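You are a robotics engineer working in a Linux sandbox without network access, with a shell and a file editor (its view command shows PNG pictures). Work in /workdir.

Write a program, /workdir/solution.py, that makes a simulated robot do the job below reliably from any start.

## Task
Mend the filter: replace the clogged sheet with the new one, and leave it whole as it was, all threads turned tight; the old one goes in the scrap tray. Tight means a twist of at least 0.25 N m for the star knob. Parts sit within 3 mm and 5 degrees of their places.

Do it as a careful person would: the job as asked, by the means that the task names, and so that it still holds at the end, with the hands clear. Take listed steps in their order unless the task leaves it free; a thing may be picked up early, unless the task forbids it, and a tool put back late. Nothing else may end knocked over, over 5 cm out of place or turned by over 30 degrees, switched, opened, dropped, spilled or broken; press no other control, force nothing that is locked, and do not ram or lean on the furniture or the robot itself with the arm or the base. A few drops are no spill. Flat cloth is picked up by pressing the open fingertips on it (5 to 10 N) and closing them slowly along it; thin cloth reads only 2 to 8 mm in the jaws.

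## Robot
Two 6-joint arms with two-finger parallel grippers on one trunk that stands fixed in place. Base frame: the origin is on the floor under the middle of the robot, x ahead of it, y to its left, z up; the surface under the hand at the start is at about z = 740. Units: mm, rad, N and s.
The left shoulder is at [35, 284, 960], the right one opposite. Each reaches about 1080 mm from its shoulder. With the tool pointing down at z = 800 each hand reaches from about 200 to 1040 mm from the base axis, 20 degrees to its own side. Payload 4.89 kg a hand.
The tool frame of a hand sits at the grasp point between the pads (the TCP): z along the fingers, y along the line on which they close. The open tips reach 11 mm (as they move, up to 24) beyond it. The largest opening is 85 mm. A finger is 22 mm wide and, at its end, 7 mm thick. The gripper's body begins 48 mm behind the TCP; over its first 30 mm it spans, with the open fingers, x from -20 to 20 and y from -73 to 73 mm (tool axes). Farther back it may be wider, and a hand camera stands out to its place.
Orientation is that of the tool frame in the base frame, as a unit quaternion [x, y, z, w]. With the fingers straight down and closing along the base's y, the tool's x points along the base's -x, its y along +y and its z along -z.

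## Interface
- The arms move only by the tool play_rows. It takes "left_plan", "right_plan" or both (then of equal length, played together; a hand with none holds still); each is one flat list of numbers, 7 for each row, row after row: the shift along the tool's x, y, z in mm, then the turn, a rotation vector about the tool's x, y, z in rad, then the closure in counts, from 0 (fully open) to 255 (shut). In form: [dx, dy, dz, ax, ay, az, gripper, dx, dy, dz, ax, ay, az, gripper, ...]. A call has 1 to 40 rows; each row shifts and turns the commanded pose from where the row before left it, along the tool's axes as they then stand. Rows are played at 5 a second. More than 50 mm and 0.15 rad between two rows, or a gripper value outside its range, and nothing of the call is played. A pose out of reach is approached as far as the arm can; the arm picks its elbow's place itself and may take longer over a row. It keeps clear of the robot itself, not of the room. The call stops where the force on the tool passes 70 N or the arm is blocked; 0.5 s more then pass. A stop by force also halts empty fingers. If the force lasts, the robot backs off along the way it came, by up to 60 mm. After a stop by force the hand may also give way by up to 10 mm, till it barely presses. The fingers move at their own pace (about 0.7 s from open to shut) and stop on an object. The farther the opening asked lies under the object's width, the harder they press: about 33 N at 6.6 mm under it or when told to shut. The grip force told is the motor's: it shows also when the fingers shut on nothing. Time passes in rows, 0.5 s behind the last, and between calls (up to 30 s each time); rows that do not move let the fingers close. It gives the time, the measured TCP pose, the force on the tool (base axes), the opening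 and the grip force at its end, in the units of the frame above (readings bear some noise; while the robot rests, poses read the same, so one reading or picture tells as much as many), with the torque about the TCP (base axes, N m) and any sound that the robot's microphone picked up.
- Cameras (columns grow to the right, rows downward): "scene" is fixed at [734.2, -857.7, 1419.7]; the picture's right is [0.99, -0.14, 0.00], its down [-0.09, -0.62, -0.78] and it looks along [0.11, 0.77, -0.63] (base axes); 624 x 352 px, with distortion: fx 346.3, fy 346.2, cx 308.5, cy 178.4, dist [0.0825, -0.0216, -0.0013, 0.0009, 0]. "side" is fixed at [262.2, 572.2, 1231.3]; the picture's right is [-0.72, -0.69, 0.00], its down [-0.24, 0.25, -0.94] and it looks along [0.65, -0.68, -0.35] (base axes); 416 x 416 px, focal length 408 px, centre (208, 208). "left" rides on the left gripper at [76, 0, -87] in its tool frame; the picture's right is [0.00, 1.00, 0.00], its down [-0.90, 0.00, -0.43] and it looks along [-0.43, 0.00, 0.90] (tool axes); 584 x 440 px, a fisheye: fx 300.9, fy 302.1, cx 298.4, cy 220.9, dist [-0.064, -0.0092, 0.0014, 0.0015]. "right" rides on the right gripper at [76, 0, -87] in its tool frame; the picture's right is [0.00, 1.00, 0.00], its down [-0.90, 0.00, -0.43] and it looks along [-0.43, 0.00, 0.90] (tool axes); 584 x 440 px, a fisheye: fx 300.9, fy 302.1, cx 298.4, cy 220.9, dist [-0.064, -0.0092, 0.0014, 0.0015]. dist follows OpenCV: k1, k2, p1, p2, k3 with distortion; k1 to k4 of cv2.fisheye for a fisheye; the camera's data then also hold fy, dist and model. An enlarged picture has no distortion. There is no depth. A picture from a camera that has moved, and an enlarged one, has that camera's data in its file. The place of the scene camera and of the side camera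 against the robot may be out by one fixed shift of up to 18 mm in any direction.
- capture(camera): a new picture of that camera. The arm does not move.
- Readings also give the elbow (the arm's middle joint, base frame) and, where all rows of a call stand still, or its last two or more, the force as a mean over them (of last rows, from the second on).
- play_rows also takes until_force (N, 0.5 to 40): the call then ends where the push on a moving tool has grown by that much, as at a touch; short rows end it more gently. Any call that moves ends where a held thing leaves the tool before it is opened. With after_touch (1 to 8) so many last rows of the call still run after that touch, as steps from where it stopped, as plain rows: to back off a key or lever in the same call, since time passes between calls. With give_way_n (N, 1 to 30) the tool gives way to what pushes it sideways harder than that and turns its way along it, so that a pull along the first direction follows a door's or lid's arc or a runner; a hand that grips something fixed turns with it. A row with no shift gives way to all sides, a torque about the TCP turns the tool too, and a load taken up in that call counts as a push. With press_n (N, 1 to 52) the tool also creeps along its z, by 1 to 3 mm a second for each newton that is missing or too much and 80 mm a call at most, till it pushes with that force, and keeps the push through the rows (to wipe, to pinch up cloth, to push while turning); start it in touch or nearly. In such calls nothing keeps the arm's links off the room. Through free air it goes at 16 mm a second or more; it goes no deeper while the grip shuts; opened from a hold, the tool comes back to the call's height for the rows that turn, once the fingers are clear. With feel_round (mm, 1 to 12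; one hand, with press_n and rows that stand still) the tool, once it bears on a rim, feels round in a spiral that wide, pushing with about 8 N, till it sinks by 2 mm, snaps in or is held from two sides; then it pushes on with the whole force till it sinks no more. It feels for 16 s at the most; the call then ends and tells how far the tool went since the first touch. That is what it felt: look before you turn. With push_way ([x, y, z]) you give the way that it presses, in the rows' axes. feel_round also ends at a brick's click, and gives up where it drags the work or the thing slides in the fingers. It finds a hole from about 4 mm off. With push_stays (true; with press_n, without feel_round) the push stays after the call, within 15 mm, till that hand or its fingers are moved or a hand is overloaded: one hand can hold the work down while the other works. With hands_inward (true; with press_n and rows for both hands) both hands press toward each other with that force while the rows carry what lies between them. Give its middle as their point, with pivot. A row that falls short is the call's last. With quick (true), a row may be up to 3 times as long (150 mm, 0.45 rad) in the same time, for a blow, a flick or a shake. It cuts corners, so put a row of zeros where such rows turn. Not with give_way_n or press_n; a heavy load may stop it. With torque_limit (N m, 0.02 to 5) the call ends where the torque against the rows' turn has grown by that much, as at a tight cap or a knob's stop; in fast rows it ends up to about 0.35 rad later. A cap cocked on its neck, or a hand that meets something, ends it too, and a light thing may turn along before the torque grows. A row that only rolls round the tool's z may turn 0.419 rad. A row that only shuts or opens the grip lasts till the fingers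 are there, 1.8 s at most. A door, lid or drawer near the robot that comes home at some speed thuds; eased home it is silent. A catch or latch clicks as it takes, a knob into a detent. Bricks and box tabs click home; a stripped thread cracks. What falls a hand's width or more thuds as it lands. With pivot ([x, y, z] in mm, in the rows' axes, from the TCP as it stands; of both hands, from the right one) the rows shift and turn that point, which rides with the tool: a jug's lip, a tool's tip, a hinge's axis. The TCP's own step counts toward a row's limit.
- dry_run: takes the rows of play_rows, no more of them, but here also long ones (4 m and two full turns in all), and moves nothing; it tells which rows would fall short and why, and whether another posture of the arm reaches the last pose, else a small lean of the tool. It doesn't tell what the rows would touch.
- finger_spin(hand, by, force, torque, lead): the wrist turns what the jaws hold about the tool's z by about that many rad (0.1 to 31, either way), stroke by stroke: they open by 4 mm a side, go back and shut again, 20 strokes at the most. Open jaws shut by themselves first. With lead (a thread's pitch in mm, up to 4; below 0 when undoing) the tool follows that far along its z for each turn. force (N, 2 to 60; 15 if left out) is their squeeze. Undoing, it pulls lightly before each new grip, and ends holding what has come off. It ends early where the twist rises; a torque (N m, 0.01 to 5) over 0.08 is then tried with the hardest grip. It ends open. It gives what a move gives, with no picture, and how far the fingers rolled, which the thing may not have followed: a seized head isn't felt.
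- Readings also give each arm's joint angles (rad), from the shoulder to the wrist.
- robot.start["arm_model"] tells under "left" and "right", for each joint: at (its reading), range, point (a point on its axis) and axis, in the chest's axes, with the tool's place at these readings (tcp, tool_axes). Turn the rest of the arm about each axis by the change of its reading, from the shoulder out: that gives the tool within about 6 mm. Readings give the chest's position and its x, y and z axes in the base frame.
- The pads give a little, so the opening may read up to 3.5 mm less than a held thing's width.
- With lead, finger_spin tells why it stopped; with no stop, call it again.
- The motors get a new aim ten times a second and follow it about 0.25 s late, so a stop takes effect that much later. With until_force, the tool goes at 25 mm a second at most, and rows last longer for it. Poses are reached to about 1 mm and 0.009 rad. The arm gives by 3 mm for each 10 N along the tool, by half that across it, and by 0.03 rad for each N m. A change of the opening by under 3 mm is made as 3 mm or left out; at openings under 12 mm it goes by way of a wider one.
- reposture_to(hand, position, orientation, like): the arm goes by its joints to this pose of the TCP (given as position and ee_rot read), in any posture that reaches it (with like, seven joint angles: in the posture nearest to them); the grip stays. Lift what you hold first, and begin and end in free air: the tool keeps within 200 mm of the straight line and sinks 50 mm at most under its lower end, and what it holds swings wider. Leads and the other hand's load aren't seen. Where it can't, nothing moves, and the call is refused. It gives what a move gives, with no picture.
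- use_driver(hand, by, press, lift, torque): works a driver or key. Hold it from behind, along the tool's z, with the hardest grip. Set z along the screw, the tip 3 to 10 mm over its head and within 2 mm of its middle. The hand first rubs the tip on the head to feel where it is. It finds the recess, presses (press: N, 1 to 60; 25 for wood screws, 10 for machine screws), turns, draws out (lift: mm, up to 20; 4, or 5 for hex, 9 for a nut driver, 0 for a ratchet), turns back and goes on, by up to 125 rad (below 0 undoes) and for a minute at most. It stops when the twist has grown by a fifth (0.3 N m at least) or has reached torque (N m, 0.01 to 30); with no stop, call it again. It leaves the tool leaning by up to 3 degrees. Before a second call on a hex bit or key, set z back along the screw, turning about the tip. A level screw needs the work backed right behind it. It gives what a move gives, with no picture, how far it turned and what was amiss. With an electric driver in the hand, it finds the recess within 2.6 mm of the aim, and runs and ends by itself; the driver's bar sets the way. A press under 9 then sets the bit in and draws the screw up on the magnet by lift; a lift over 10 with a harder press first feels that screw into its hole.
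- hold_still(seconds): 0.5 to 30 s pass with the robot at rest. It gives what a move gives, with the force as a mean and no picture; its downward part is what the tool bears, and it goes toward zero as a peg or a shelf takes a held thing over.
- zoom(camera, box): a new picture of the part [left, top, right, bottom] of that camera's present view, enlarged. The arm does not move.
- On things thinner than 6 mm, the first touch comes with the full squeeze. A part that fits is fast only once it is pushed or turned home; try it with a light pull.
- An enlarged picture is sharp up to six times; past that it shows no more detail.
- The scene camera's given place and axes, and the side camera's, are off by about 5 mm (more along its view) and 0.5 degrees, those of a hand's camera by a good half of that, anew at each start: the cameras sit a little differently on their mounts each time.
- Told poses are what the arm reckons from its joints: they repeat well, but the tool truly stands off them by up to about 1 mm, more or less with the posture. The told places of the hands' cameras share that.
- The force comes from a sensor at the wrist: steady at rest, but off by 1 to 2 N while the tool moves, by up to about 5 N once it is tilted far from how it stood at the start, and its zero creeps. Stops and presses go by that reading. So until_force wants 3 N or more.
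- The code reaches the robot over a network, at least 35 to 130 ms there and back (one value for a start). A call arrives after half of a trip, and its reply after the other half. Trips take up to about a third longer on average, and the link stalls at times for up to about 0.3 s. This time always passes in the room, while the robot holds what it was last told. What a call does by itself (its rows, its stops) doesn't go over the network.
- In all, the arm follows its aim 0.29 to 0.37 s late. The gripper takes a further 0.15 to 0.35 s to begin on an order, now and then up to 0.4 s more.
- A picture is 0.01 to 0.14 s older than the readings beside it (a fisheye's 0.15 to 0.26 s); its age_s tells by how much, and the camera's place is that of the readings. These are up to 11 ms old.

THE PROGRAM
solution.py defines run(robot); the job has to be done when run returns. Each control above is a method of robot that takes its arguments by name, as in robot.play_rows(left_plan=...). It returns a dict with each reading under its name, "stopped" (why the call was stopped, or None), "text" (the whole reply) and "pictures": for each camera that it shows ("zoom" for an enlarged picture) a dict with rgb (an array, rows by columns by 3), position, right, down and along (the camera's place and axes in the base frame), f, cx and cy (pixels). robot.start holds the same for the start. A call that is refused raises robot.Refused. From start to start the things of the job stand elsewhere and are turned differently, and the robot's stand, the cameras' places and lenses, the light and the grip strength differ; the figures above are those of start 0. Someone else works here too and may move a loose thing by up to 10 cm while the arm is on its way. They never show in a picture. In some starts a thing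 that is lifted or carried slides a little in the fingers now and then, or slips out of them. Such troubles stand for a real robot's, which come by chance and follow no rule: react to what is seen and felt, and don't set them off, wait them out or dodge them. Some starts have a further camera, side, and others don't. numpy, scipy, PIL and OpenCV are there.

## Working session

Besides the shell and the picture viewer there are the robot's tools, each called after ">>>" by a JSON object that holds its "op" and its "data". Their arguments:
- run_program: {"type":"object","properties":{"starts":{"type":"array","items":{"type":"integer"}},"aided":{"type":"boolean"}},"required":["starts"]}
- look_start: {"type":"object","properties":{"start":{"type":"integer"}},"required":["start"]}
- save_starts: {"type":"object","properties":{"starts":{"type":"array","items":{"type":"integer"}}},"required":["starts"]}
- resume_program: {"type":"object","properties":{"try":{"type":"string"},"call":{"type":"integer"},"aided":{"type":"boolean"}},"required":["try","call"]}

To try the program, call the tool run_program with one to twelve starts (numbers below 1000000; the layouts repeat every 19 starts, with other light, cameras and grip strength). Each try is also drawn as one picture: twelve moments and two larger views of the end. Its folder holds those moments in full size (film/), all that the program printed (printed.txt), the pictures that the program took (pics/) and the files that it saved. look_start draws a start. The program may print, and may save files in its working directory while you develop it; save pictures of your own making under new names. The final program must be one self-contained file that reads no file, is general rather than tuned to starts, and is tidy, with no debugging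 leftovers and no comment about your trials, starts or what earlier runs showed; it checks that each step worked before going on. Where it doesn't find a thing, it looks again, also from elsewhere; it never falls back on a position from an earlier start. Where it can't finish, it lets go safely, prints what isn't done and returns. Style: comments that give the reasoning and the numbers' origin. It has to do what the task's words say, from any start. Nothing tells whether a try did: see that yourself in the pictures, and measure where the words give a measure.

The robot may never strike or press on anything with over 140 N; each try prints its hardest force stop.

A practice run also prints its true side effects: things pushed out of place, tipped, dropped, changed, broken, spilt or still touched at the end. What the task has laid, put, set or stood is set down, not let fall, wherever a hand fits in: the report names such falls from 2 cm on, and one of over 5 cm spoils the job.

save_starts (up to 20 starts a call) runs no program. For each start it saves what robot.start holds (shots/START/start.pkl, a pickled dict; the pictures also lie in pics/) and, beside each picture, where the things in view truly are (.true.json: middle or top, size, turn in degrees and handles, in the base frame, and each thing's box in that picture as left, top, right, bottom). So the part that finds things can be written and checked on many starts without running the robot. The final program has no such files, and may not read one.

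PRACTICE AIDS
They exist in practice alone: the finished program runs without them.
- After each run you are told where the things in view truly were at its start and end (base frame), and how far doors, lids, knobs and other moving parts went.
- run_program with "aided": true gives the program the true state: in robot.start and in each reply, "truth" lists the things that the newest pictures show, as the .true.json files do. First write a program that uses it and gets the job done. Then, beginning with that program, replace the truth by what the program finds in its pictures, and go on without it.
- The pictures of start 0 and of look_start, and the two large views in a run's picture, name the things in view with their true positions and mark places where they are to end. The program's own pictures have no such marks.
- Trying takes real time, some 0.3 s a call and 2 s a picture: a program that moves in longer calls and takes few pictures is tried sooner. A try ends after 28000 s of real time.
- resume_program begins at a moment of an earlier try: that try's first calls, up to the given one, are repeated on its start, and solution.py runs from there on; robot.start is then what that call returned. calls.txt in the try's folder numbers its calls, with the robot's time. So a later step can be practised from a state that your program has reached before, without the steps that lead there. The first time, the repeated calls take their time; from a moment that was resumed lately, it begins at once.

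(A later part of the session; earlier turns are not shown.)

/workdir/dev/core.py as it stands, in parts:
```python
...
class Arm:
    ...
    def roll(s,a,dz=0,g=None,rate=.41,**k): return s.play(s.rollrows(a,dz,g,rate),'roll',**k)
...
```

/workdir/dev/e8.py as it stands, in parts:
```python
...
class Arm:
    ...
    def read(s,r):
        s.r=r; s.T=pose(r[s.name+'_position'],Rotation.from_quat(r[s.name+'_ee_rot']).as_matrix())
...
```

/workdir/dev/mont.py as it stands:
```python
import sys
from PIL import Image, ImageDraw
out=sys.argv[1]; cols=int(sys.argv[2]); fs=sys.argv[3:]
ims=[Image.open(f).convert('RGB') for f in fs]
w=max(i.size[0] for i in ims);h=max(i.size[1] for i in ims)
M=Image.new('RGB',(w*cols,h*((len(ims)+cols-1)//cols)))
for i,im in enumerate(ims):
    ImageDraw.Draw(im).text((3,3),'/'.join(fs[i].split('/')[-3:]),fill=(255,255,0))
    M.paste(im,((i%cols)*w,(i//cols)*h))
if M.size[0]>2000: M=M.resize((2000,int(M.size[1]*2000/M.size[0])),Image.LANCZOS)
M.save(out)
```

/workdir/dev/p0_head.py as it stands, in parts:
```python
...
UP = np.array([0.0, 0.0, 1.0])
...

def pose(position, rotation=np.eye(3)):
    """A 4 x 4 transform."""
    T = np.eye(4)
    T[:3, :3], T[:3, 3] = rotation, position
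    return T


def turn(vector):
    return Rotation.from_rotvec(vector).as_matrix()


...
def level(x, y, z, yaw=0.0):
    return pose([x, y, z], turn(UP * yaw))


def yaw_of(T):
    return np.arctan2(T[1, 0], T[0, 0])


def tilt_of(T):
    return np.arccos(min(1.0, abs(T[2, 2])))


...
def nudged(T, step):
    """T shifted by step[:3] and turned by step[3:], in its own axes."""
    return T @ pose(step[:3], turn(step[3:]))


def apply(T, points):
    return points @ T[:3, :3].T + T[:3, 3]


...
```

View /tmp/m.png

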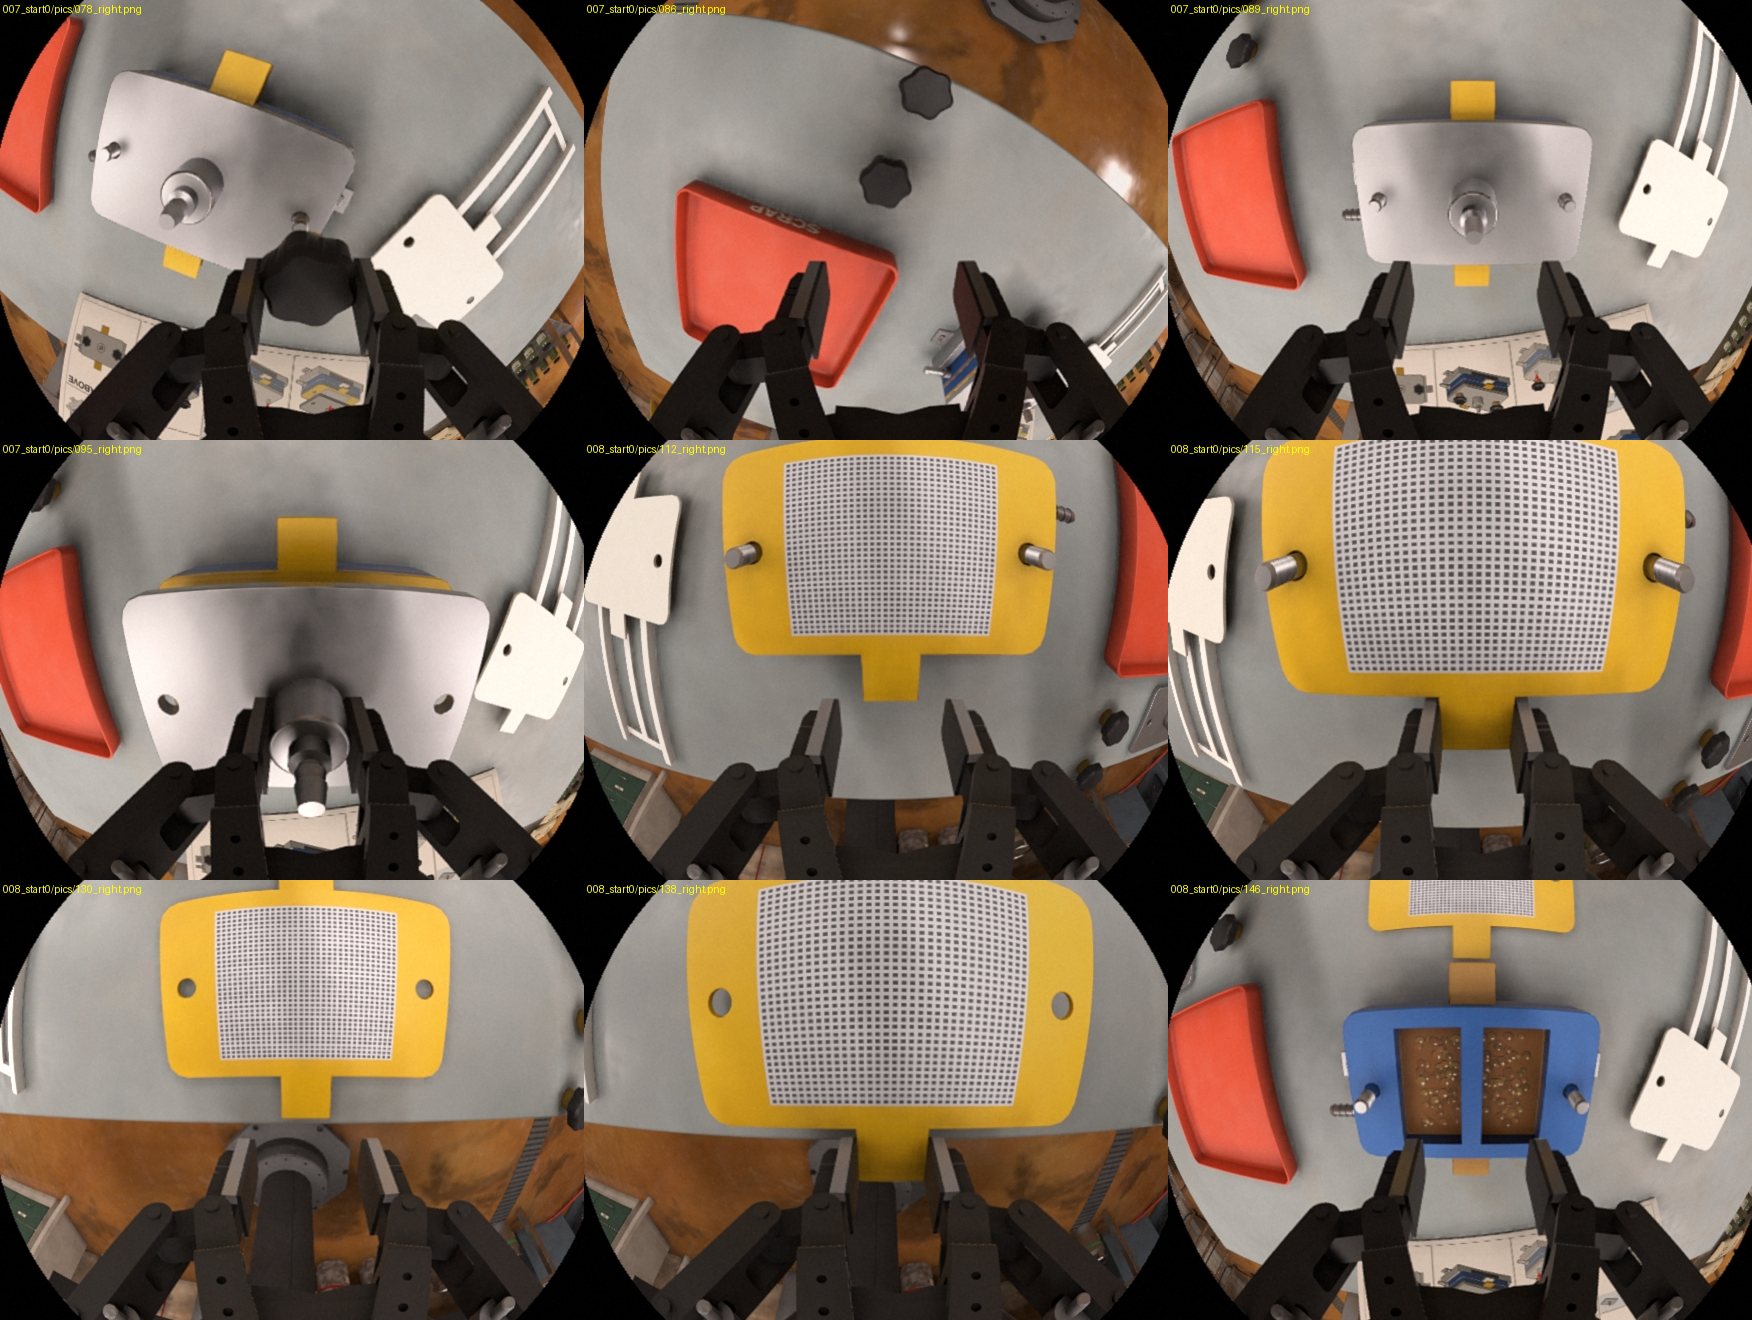

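```bash
cd /workdir; python3 dev/mont.py /tmp/m.png 5 $(for i in 1 3 4 5 6 7 8 9 10 11 12 13 14 15 16 17 18; do ls shots/$i/pics/*left.png; done) $(for i in 3 7 13; do ls runs/011_start$i/pics/*_right.png | sed -n 4p; done) && python3 -c "
from PIL import Image
i=Image.open('/tmp/m.png'); i.resize((1600,i.size[1]*1600//i.size[0]),Image.LANCZOS).save('/tmp/m.png')"
```

```text
(no output)
```

View /tmp/m.png

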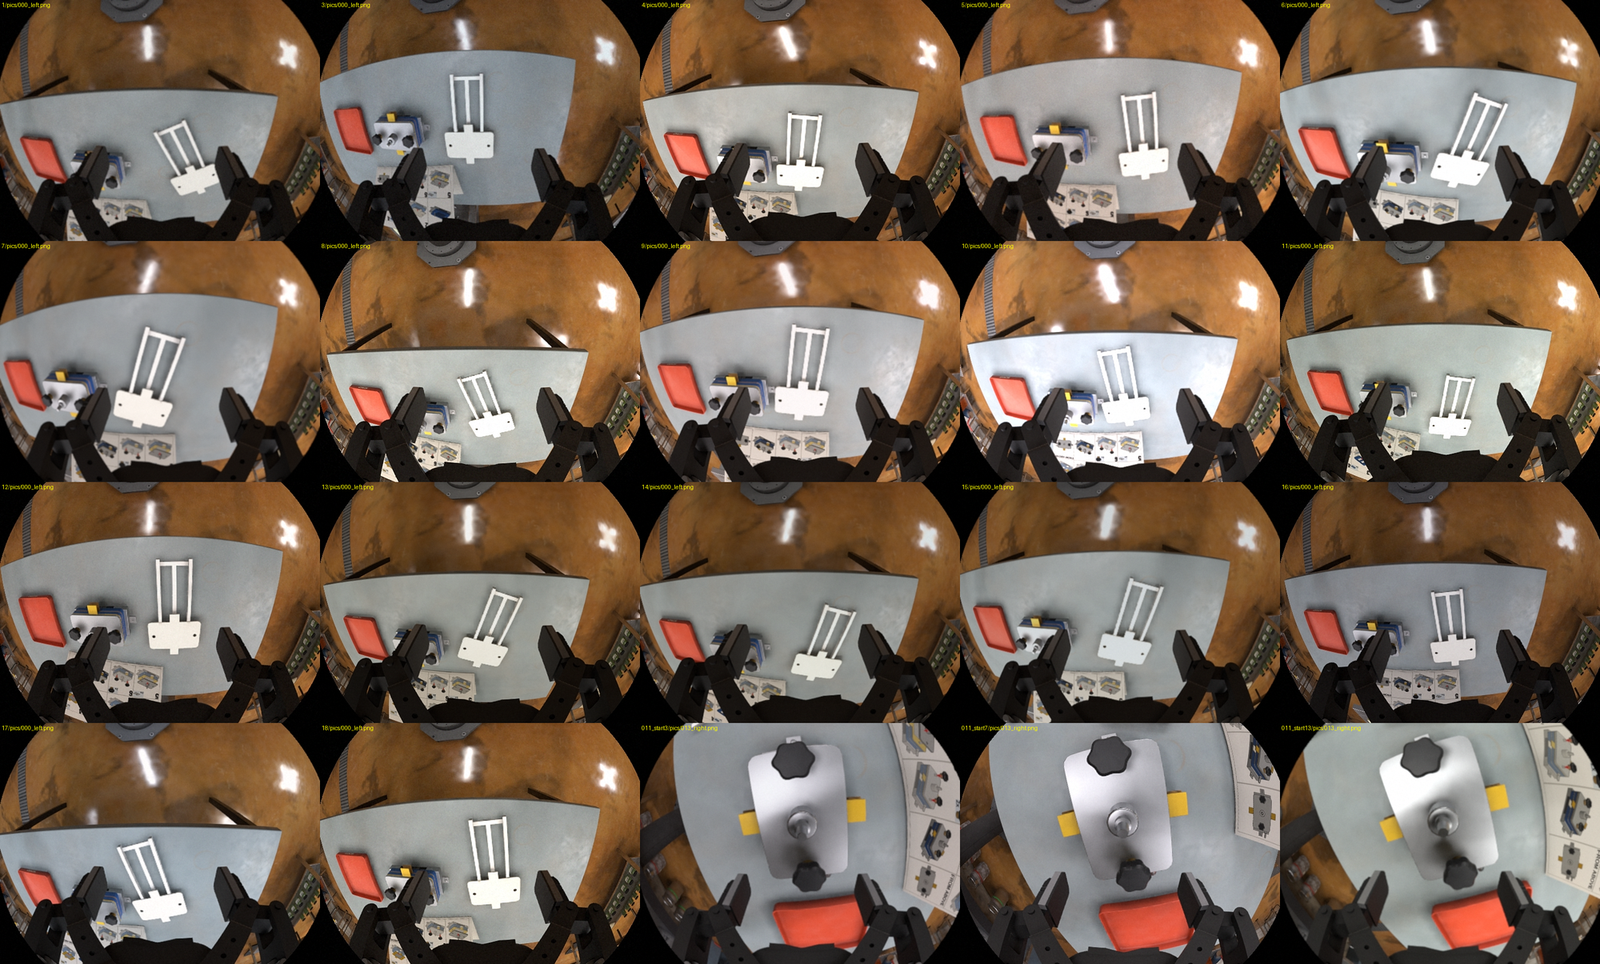

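```bash
cd /workdir; cat > dev/p1_vision.py <<'E'


# ---------------------------------------------------------------- shapes

def oblong(half_x, half_y, corner=0.0, x=0.0, y=0.0):
    """An anticlockwise outline with round corners; a circle if they meet."""
    points = []
    for k, signs in enumerate([(1, 1), (-1, 1), (-1, -1), (1, -1)]):
        angles = (k + np.linspace(0, 1, 7)) * np.pi / 2
        middle = np.array([half_x - corner, half_y - corner]) * signs + [x, y]
        points += list(middle + corner * np.c_[np.cos(angles), np.sin(angles)])
    return np.array(points)


class Face:
    """A level face of a part: an outline less its holes, from low to high."""

    def __init__(self, colour, low, high, outlines, holes=()):
        self.colour, self.low, self.high = colour, low, high
        self.outlines, self.holes = list(outlines), list(holes)
        points, normals = [], []
        for loop in self.outlines + [hole[::-1] for hole in self.holes]:
            sides = np.roll(loop, -1, axis=0) - loop
            lengths = np.linalg.norm(sides, axis=1)
            ends = np.cumsum(lengths)
            for along in np.arange(1.3, ends[-1], min(3.0, ends[-1] / 24)):
                k = np.searchsorted(ends, along)
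                way = sides[k] / lengths[k]
                points.append([*(loop[k] + way * (along - ends[k] + lengths[k])), high])
                normals.append([way[1], -way[0], 0.0])
        self.points, self.normals = np.array(points), np.array(normals)

    def stencil(self, yaw, pitch):
        """The face drawn from above, turned by yaw, at pitch mm a pixel."""
        half = int((np.hypot(*self.points[:, :2].T).max() + 8) / pitch)
        drawing = np.zeros((2 * half + 1,) * 2, np.uint8)
        for loops, value in ((self.outlines, 255), (self.holes, 0)):
            for loop in loops:
                corners = (loop @ turn(UP * yaw)[:2, :2].T / pitch + half)[:, ::-1]
                cv2.fillPoly(drawing, [np.int32(np.round(corners * 16))], value, shift=4)
        return cv2.GaussianBlur(drawing / np.float32(255), (0, 0), 0.8)


# All sizes were measured in the hand cameras' pictures. A part's frame lies in the
# middle of its underside, x along the tabs and y along the line of the two studs.
STUD_Y = 68.0
BODY = oblong(55, 85, 14)
HOLES = [oblong(6, 6, 6, y=side * STUD_Y) for side in (1, -1)]
TABBED = np.vstack([[[83, -15], [83, 15], [55, 15]], BODY[:14],
                    [[-55, 15], [-83, 15], [-83, -15], [-55, -15]], BODY[14:], [[55, -15]]])
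TABS = [oblong(14, 15, x=side * 69) for side in (1, -1)]
WINDOWS = [oblong(42, 21.25, y=side * 28.25) for side in (1, -1)]
GROOVES = [oblong(1.5, 50, x=x) for x in range(-36, 37, 8)]
ROUND = np.linspace(0, 2 * np.pi, 72, endpoint=False)
STAR = (19.3 + 1.2 * np.cos(6 * ROUND))[:, None] * np.c_[np.cos(ROUND), np.sin(ROUND)]

SHAPES = {
    'base': [Face('blue', -12, 0, [BODY]), Face(None, 0, 0, GROOVES)],
    'old sheet': [Face('brown', 0, 4, [TABBED], HOLES)],
    'new sheet': [Face('white', 0, 4, [TABBED], HOLES)],
    'frame': [Face('blue', 0, 14, [BODY], HOLES + WINDOWS)],
    'screen': [Face('yellow', 0, 4, [TABBED], HOLES + [oblong(44, 50)])],
    'plate': [Face('steel', 0, 9, [BODY], HOLES)],
    'knob': [Face('black', 19, 33, [STAR])],
    'tray': [Face('red', 0, 30, [oblong(115, 115, 12)])],
    # The shut filter, in the frame of its base's top.
    'filter': [Face('steel', 22, 31, [BODY]), Face('yellow', 18, 22, TABS),
               Face('black', 50, 64, [oblong(19.3, 19.3, 19.3, y=side * STUD_Y) for side in (1, -1)])],
}


# ---------------------------------------------------------------- pictures

def ramp(value, none, full):
    return np.clip((value - none) / (full - none), 0, 1)


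def band(value, low, high, blur):
    return ramp(value, low - blur, low) * ramp(value, high + blur, high)


class View:
    """One picture of a hand's fisheye camera, taken from the pose `camera`."""

    def __init__(self, picture, camera):
        self.lens, self.camera = picture, camera
        rgb = cv2.GaussianBlur(np.float32(picture['rgb']), (0, 0), 0.6)
        # Exposure and cast vary, so colours are told against the grey of the table,
        # which is most of what is neither coloured, dark nor blinding.
        high, low = rgb.max(axis=2), rgb.min(axis=2)
        grey = np.median(rgb[(low > 0.72 * high) & (low > 70) & (high < 245)], axis=0)
        self.light = np.float32(rgb / grey)
        hue, strength, bright = cv2.split(cv2.cvtColor(self.light, cv2.COLOR_RGB2HSV))
        red, green, blue = cv2.split(cv2.GaussianBlur(self.light, (0, 0), 1.2))
        coloured, plain = ramp(strength, 0.25, 0.45), ramp(strength, 0.3, 0.18)
        # The table is a little greener than the steel.
        purple = ((red + blue) / 2 - green) / (green + 0.05)
        self.colours = {
            'yellow': coloured * band(hue, 41, 60, 5), 'brown': coloured * band(hue, 22, 36, 5),
            'red': coloured * band((hue + 180) % 360, 170, 193, 6), 'blue': coloured * band(hue, 200, 240, 15),
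            'white': plain * ramp(bright, 1.03, 1.22), 'black': ramp(strength, 0.5, 0.3) * ramp(bright, 0.68, 0.5),
            'steel': plain * ramp(purple, 0.008, 0.03) * ramp(bright, 0.35, 0.5),
            'table': ramp(strength, 0.2, 0.12) * ramp(purple, 0.045, 0.025) * band(bright, 0.6, 1.25, 0.1)}
        # The fingers are the dark shapes that come in from the lower border,
        # and the fisheye's circle ends about 300 px from its middle.
        rows, columns = np.indices(bright.shape)
        dark = np.uint8((bright < 0.42) & (high - low < 25) & (rows > 240))
        _, blobs = cv2.connectedComponents(dark)
        fingers = np.isin(blobs, blobs[-3]) & (dark > 0)
        fingers = cv2.dilate(np.uint8(fingers), np.ones((7, 7), np.uint8))
        self.clear = np.float32((fingers == 0) & (np.hypot(columns - picture['cx'], rows - picture['cy']) < 290))

    def project(self, points, camera=None):
        camera = self.camera if camera is None else camera
        x, y, z = np.moveaxis((points - camera[:3, 3]) @ camera[:3, :3], -1, 0)
        off = np.hypot(x, y) + 1e-9
        angle = np.minimum(np.arctan2(off, z), 1.5)
        scale = angle * np.polyval([*self.lens['dist'][::-1], 1], angle ** 2) / off
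        return np.stack([x * scale * self.lens['f'] + self.lens['cx'],
                         y * scale * self.lens['fy'] + self.lens['cy']], axis=-1)

    @staticmethod
    def sample(image, pixels):
        return cv2.remap(np.float32(image), np.float32(pixels), None, cv2.INTER_LINEAR)

    def plan(self, xs, ys, z):
        """The pixels of a grid on a level plane: sampling them gives a view from above."""
        x, y = np.meshgrid(xs, ys, indexing='ij')
        return self.project(np.stack([x, y, np.full_like(x, z)], axis=-1))


def edge_field(image):
    """The edges of an image as two planes that hold twice their direction, so that
    an edge matches whichever of its sides is brighter. Strong edges count no more than clear ones."""
    image = np.atleast_3d(image)
    a, b = np.gradient(image, axis=(0, 1))
    weight = (a * a + b * b).sum(axis=2) + 0.001 * image.shape[2]
    return [np.float32(part.sum(axis=2) / weight) for part in (a * a - b * b, 2 * a * b)]


def search(view, shape, near, reach, yaws, pitch=2.5):
    """The level pose within reach of `near`, at its height, where the shape's colours and
    edges match the picture best, and how well (1 is perfect)."""
    steps = np.arange(-int((reach + 130) / pitch), int((reach + 130) / pitch) + 1) * pitch
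    xs, ys = near[0] + steps, near[1] + steps
    faces, planes = [face for face in SHAPES[shape] if face.colour], []
    for face in faces:
        pixels = view.plan(xs, ys, near[2] + face.high)
        clear = cv2.erode(view.sample(view.clear, pixels), None)
        edges = edge_field(cv2.GaussianBlur(view.sample(view.light, pixels), (0, 0), 0.7))
        planes.append([plane * clear for plane in (2 * view.sample(view.colours[face.colour], pixels) - 1, *edges)])
    allowed = np.hypot(*np.meshgrid(steps, steps)) <= reach
    best = (-np.inf, None)
    for yaw in yaws:
        score = 0
        for face, plane in zip(faces, planes):
            inside = face.stencil(yaw, pitch)
            around = cv2.dilate(inside, np.ones((7, 7), np.uint8)) - inside
            edges = edge_field(inside * 0.3)
            kernels = [(inside / inside.sum() - around / around.sum()) / 2] + [e / np.hypot(*edges).sum() for e in edges]
            score = score + sum(cv2.filter2D(p, -1, k) for p, k in zip(plane, kernels)) / (2 * len(faces))
        i, j = np.unravel_index(np.argmax(np.where(allowed, score, -1)), score.shape)
        if score[i, j] > best[0]:
            best = (score[i, j], level(xs[i], ys[j], near[2], yaw))
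    return best[1], best[0]


def match_edges(view, faces, T, span):
    """Looks for each point of the faces' outlines across its edge, within span pixels of
    where the pose T puts it. Gives rows of: the point (3), the pixel found (2), the edge's
    normal in the picture (2); and how many points were in view."""
    rows, in_view = [], 0
    eye = apply(np.linalg.inv(T), view.camera[:3, 3])
    steps = np.arange(-span - 3, span + 3.1, 0.5)
    for face in faces:
        points, feet = face.points, face.points - UP * (face.high - face.low)
        wall_shows = np.sum((eye - points) * face.normals, axis=1) > 0
        along = np.cross(UP, face.normals)
        pixels = view.project(apply(T, points))
        tangents = view.project(apply(T, points + along * 0.1)) - pixels
        tangents /= np.linalg.norm(tangents, axis=1)[:, None] + 1e-12
        normals = tangents[:, ::-1] * [-1, 1]
        # Of a wall that shows only as a thin strip, the foot is the edge that stands out.
        foot_pixels = view.project(apply(T, feet))
        thin = wall_shows & ((np.abs(np.sum((foot_pixels - pixels) * normals, axis=1)) < 4) | (face.high - face.low < 5))
        points, pixels = np.where(thin[:, None], feet, points), np.where(thin[:, None], foot_pixels, pixels)
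        line = pixels[:, None] + steps[:, None] * normals[:, None]
        profile = sum(view.sample(view.light, line + k * tangents[:, None]) for k in (-1, 0, 1)) / 3
        change = np.linalg.norm(profile[:, 2:] - profile[:, :-2], axis=2)[:, 4:-4]
        merit = np.sqrt(change) * np.exp(-0.5 * (steps[5:-5] / span) ** 2)
        if face.colour not in (None, 'steel'):
            own = view.sample(view.colours[face.colour], line)
            merit *= 0.3 + np.where((thin | ~wall_shows)[:, None], np.maximum(own[:, :-10] - own[:, 10:], 0), own[:, :-10])
        peak = (change[:, 1:-1] >= change[:, :-2]) & (change[:, 1:-1] > change[:, 2:]) & (change[:, 1:-1] > 0.03)
        k = np.argmax(merit[:, 1:-1] * peak, axis=1)
        n = np.arange(len(k))
        before, top, after = change[n, k], change[n, k + 1], change[n, k + 2]
        offset = steps[6 + k] + 0.25 * (before - after) / np.minimum(before - 2 * top + after, -1e-9)
        found = pixels + offset[:, None] * normals
        clear = view.sample(view.clear, line)[:, len(steps) // 2 - 4:len(steps) // 2 + 5].min(axis=1) > 0.99
        if face.colour != 'black':
            clear &= view.sample(view.colours['black'], found[:, None] - 3 * normals[:, None])[:, 0] < 0.9
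        in_view += clear.sum()
        rows.append(np.c_[points, found, normals][clear & peak[n, k]])
    return np.vstack(rows), in_view


def misses(view, matches, T, camera=None):
    """How many pixels the matched edges lie from where the pose T puts them."""
    return np.sum((view.project(apply(T, matches[:, :3]), camera) - matches[:, 3:5]) * matches[:, 5:], axis=1)


def softened(miss, scale):
    """Misses reshaped so that, squared, those far beyond scale hardly count (Cauchy)."""
    return np.sign(miss) * scale * np.sqrt(np.log1p((miss / scale) ** 2))


def fit(view, shape, guess, doubt, spans=(12, 8, 5, 3, 2)):
    """Refines a pose by the shape's edges. doubt says how far the guess may be out, in mm along and
    rad about its axes. Gives the pose, the share of the outline in view that fits, and the matches."""
    step, doubt = np.zeros(6), np.asarray(doubt, float)
    for span in spans:
        matches, in_view = match_edges(view, SHAPES[shape], nudged(guess, step * doubt), span)
        if len(matches) < 12:
            return guess, 0.0, matches
        step = least_squares(lambda s: np.r_[softened(misses(view, matches, nudged(guess, s * doubt)), span / 4), s],
                             step, method='lm', max_nfev=80).x
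    T = nudged(guess, step * doubt)
    return T, np.sum(np.abs(misses(view, matches, T)) < 1.0) / max(in_view, 20), matches
E
cat > dev/vt.py <<'E'
import sys,json,glob,time
exec(open('/workdir/dev/p0_head.py').read()+open('/workdir/dev/p1_vision.py').read())
np.set_printoptions(suppress=True,linewidth=200,precision=2)
def load(path):
    d=json.load(open(path.replace('.png','.json'))); d['rgb']=cv2.imread(path)[:,:,::-1].copy()
    R=np.array([d['right'],d['down'],d['along']]).T
    return View(d,pose(d['position'],Rotation.from_matrix(R).as_matrix()))
def draw(v,shape,T,m=None,S=2):
    im=cv2.resize(v.lens['rgb'][:,:,::-1],None,fx=S,fy=S,interpolation=cv2.INTER_CUBIC)
    im[cv2.resize(v.clear,None,fx=S,fy=S)<.5]//=2
    if m is None:
        for f in SHAPES[shape]:
            for p in v.project(apply(T,f.points)): cv2.circle(im,tuple(int(x) for x in (p+.5)*S),1,(0,255,0),-1)
    else:
        r=misses(v,m,T)
        for row,e in zip(m,r):
            cv2.circle(im,tuple(int(x) for x in (row[3:5]+.5)*S),1,(0,255,0) if abs(e)<.5 else (0,0,255) if e<0 else (255,0,0),-1)
    return im
def sheet(ims,cols,out='/tmp/m.png',W=1750):
    while len(ims)%cols: ims.append(np.zeros_like(ims[0]))
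    M=np.vstack([np.hstack(ims[i:i+cols]) for i in range(0,len(ims),cols)])
    if M.shape[1]>W: M=cv2.resize(M,(W,M.shape[0]*W//M.shape[1]),interpolation=cv2.INTER_AREA)
    cv2.imwrite(out,M)
def ps(T): 
    return '%7.1f %7.1f %6.1f yaw %6.1f tilt %.3f'%(*T[:3,3],np.degrees(yaw_of(T)),tilt_of(T))
def P(run,n): return glob.glob('/workdir/runs/%03d_*/pics/%03d_*.png'%(run,n))[0]
E
cat > /tmp/t1.py <<'E'
exec(open('/workdir/dev/vt.py').read())
ims=[]
for run,n,shape,near in [(7,89,'plate',(860,-50,808)),(8,112,'screen',(860,-50,804)),(8,146,'frame',(860,-50,790)),(9,164,'old sheet',(860,-50,786)),(9,184,'base',(860,-50,786)),(9,189,'new sheet',(886,199,756)),(9,181,'plate',(660,-450,740)),(9,181,'tray',(860,-350,740)),(7,86,'knob',(700,-300,740))]:
    v=load(P(run,n)); t=time.time()
    T,s=search(v,shape,near,60 if shape=='knob' else 130,np.arange(-np.pi/2,np.pi/2,.07)); t1=time.time()
    T2,q,m=fit(v,shape,T,[5,5,5,.02,.02,.05])
    print(shape,ps(T),'%.2f'%s,'|',ps(T2),'%.2f'%q,len(m),'rms %.2f'%np.median(np.abs(misses(v,m,T2))),'%.2f %.2f'%(t1-t,time.time()-t1))
    ims.append(draw(v,shape,T2,m))
sheet(ims,3,W=2000)
E
python3 /tmp/t1.py
```

```text
plate   860.0   -45.0  808.0 yaw   -1.8 tilt 0.000 0.43 |   862.0   -45.4  809.4 yaw    0.0 tilt 0.034 0.78 202 rms 0.34 0.29 0.03
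screen   860.0   -55.0  804.0 yaw   -1.8 tilt 0.000 0.60 |   859.3   -53.9  806.9 yaw    0.0 tilt 0.012 0.85 341 rms 0.33 0.29 0.06
frame   862.5   -47.5  790.0 yaw   -1.8 tilt 0.000 0.55 |   861.8   -46.5  791.8 yaw    0.0 tilt 0.004 0.81 284 rms 0.24 0.29 0.05
old sheet   862.5   -45.0  786.0 yaw   -1.8 tilt 0.000 0.62 |   861.9   -45.2  787.5 yaw   -0.3 tilt 0.014 0.88 228 rms 0.25 0.29 0.03
base   860.0   -45.0  786.0 yaw    2.2 tilt 0.000 0.66 |   860.7   -45.3  788.5 yaw   -0.0 tilt 0.005 0.94 812 rms 0.17 0.29 0.07
new sheet   886.0   199.0  756.0 yaw  -17.8 tilt 0.000 0.70 |   885.3   200.2  756.1 yaw  -15.6 tilt 0.009 0.97 264 rms 0.17 0.28 0.03
plate   680.0  -477.5  740.0 yaw    2.2 tilt 0.000 0.39 |   678.8  -476.4  743.5 yaw    0.2 tilt 0.019 0.89 175 rms 0.21 0.29 0.05
tray   880.0  -365.0  740.0 yaw  -90.0 tilt 0.000 0.55 |   880.8  -365.9  740.5 yaw  -90.0 tilt 0.003 0.91 234 rms 0.15 0.39 0.03
knob   695.0  -297.5  740.0 yaw  -25.8 tilt 0.000 0.71 |   696.6  -296.2  740.4 yaw  -23.5 tilt 0.002 0.95 41 rms 0.26 0.15 0.02
```

View /tmp/m.png

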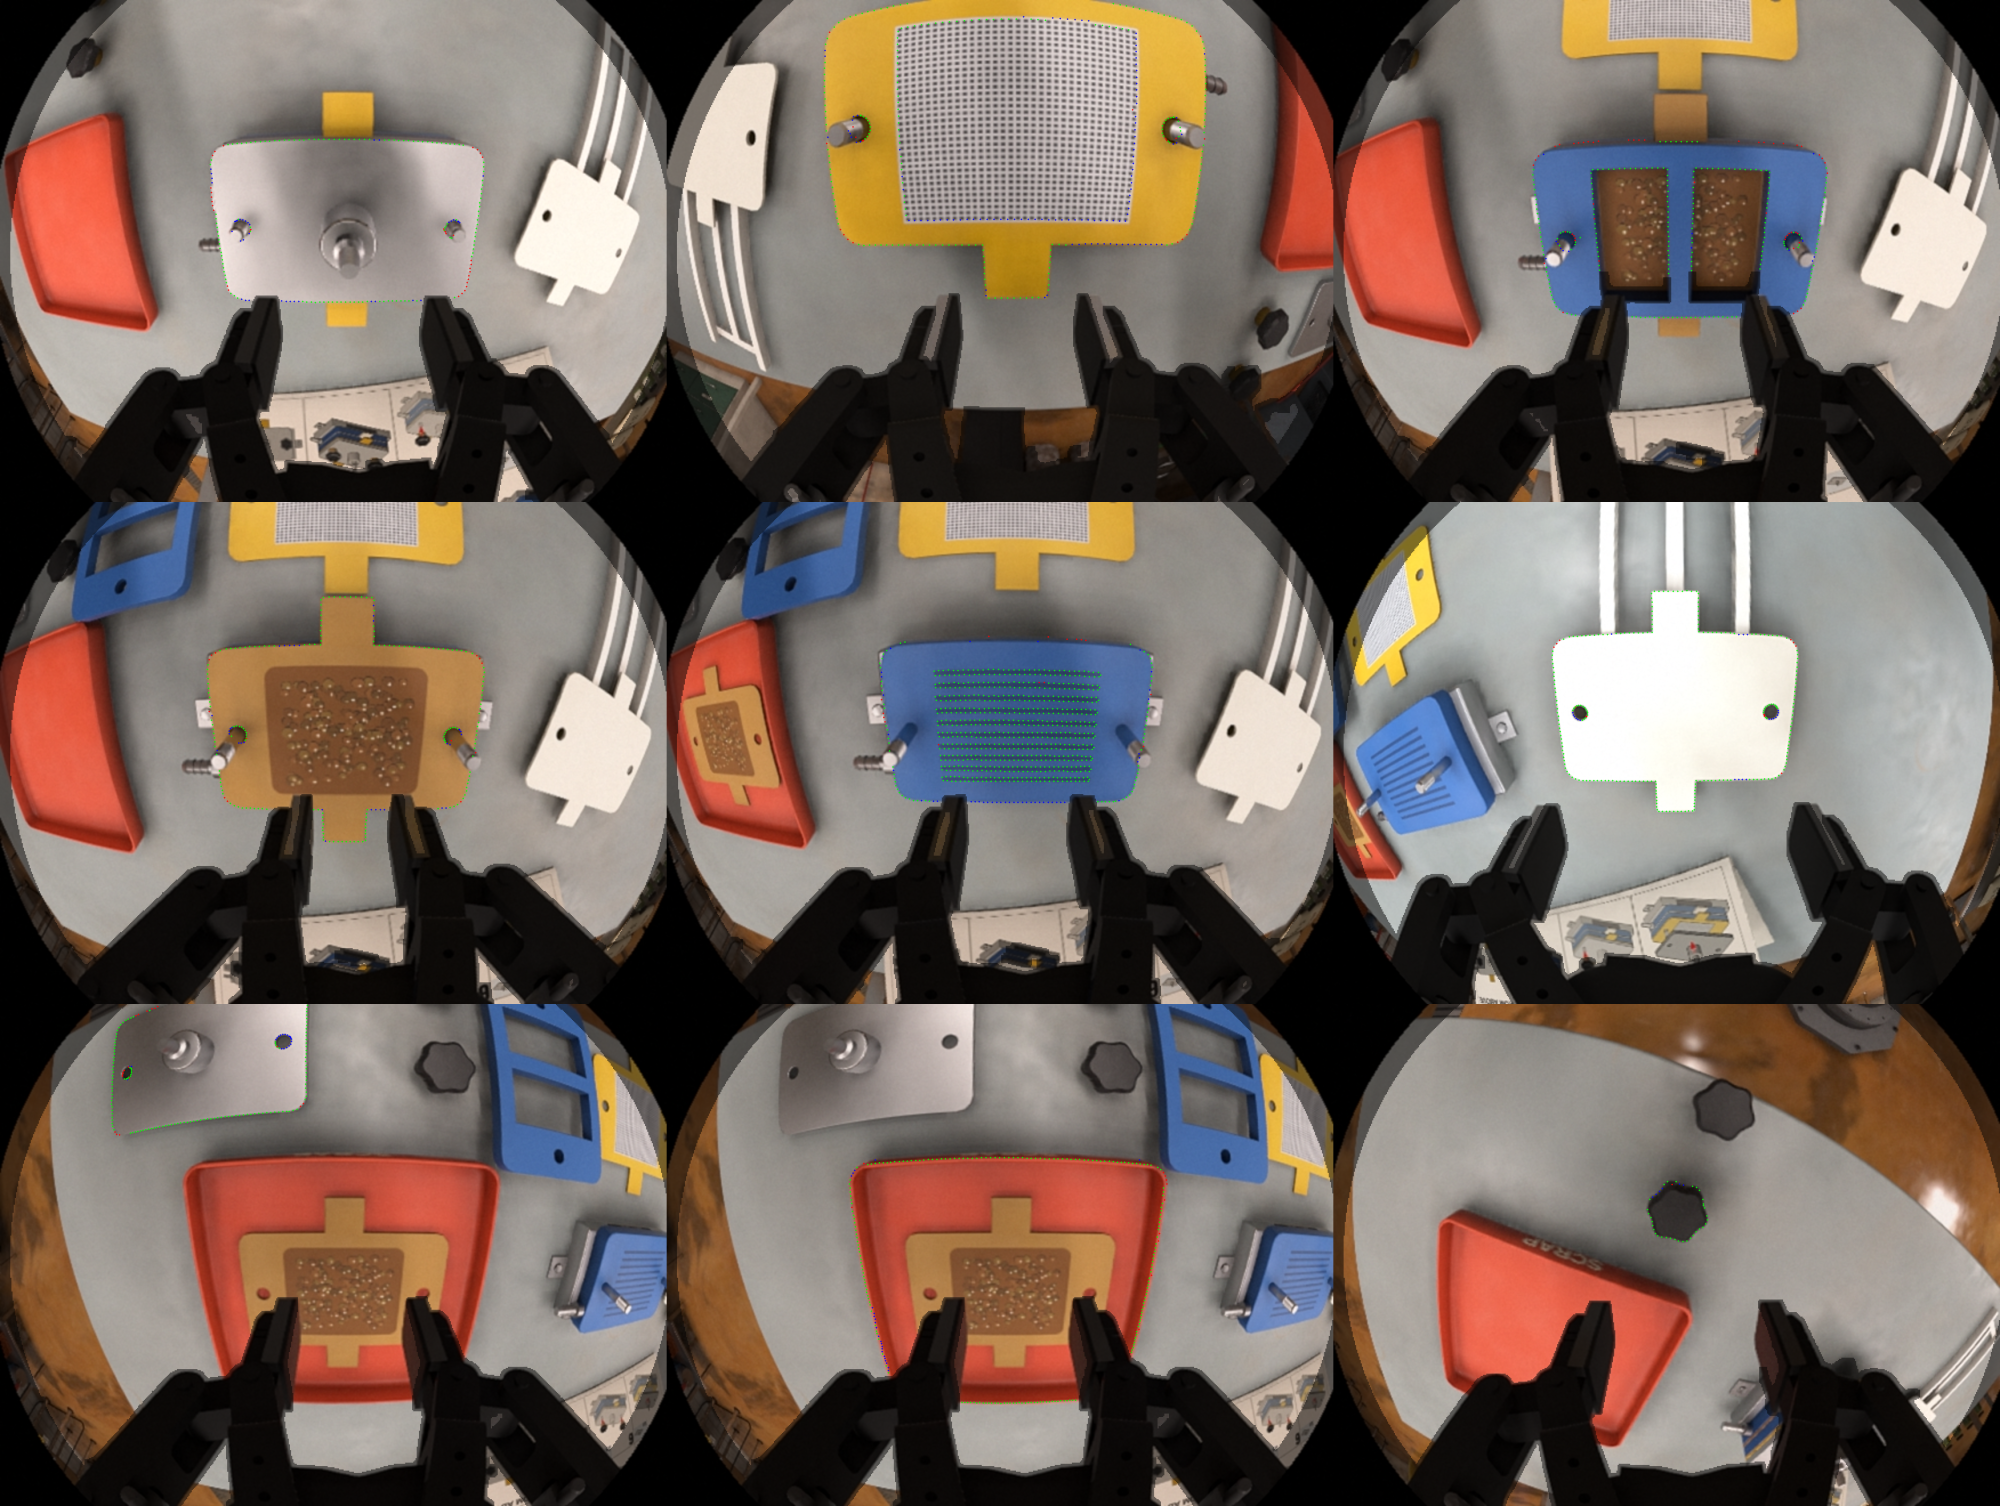

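```bash
cd /workdir; ls runs/00[2-6]*/pics/*zoom*.png; cat > /tmp/t2.py <<'E'
exec(open('/workdir/dev/vt.py').read())
ims=[]
v=load(P(7,95)); T=level(860,-50,838)
T2,q,m=fit(v,'plate',T,[5,5,5,.02,.02,.05]); print(ps(T2),q)
ims.append(draw(v,'plate',T2,m,S=4)[500:1400,400:2100])
z=cv2.imread(P(7,88)); print(z.shape)
ims.append(cv2.resize(z,(1700,z.shape[0]*1700//z.shape[1]))[100:1000])
sheet(ims,1)
E
python3 /tmp/t2.py
```

```text
runs/002_start0/pics/003_zoom.png
runs/002_start0/pics/006_zoom.png
runs/002_start0/pics/011_zoom.png
runs/002_start0/pics/012_zoom.png
runs/002_start0/pics/013_zoom.png
runs/002_start0/pics/014_zoom.png
runs/002_start0/pics/015_zoom.png
runs/003_start0/pics/054_zoom.png
runs/003_start0/pics/058_zoom.png
runs/003_start0/pics/062_zoom.png
runs/004_start0/pics/063_zoom.png
runs/005_start0/pics/064_zoom.png
runs/005_start0/pics/071_zoom.png
runs/005_start0/pics/081_zoom.png
  861.8   -45.4  840.7 yaw    0.0 tilt 0.010 0.9479768786127167
(584, 584, 3)
```

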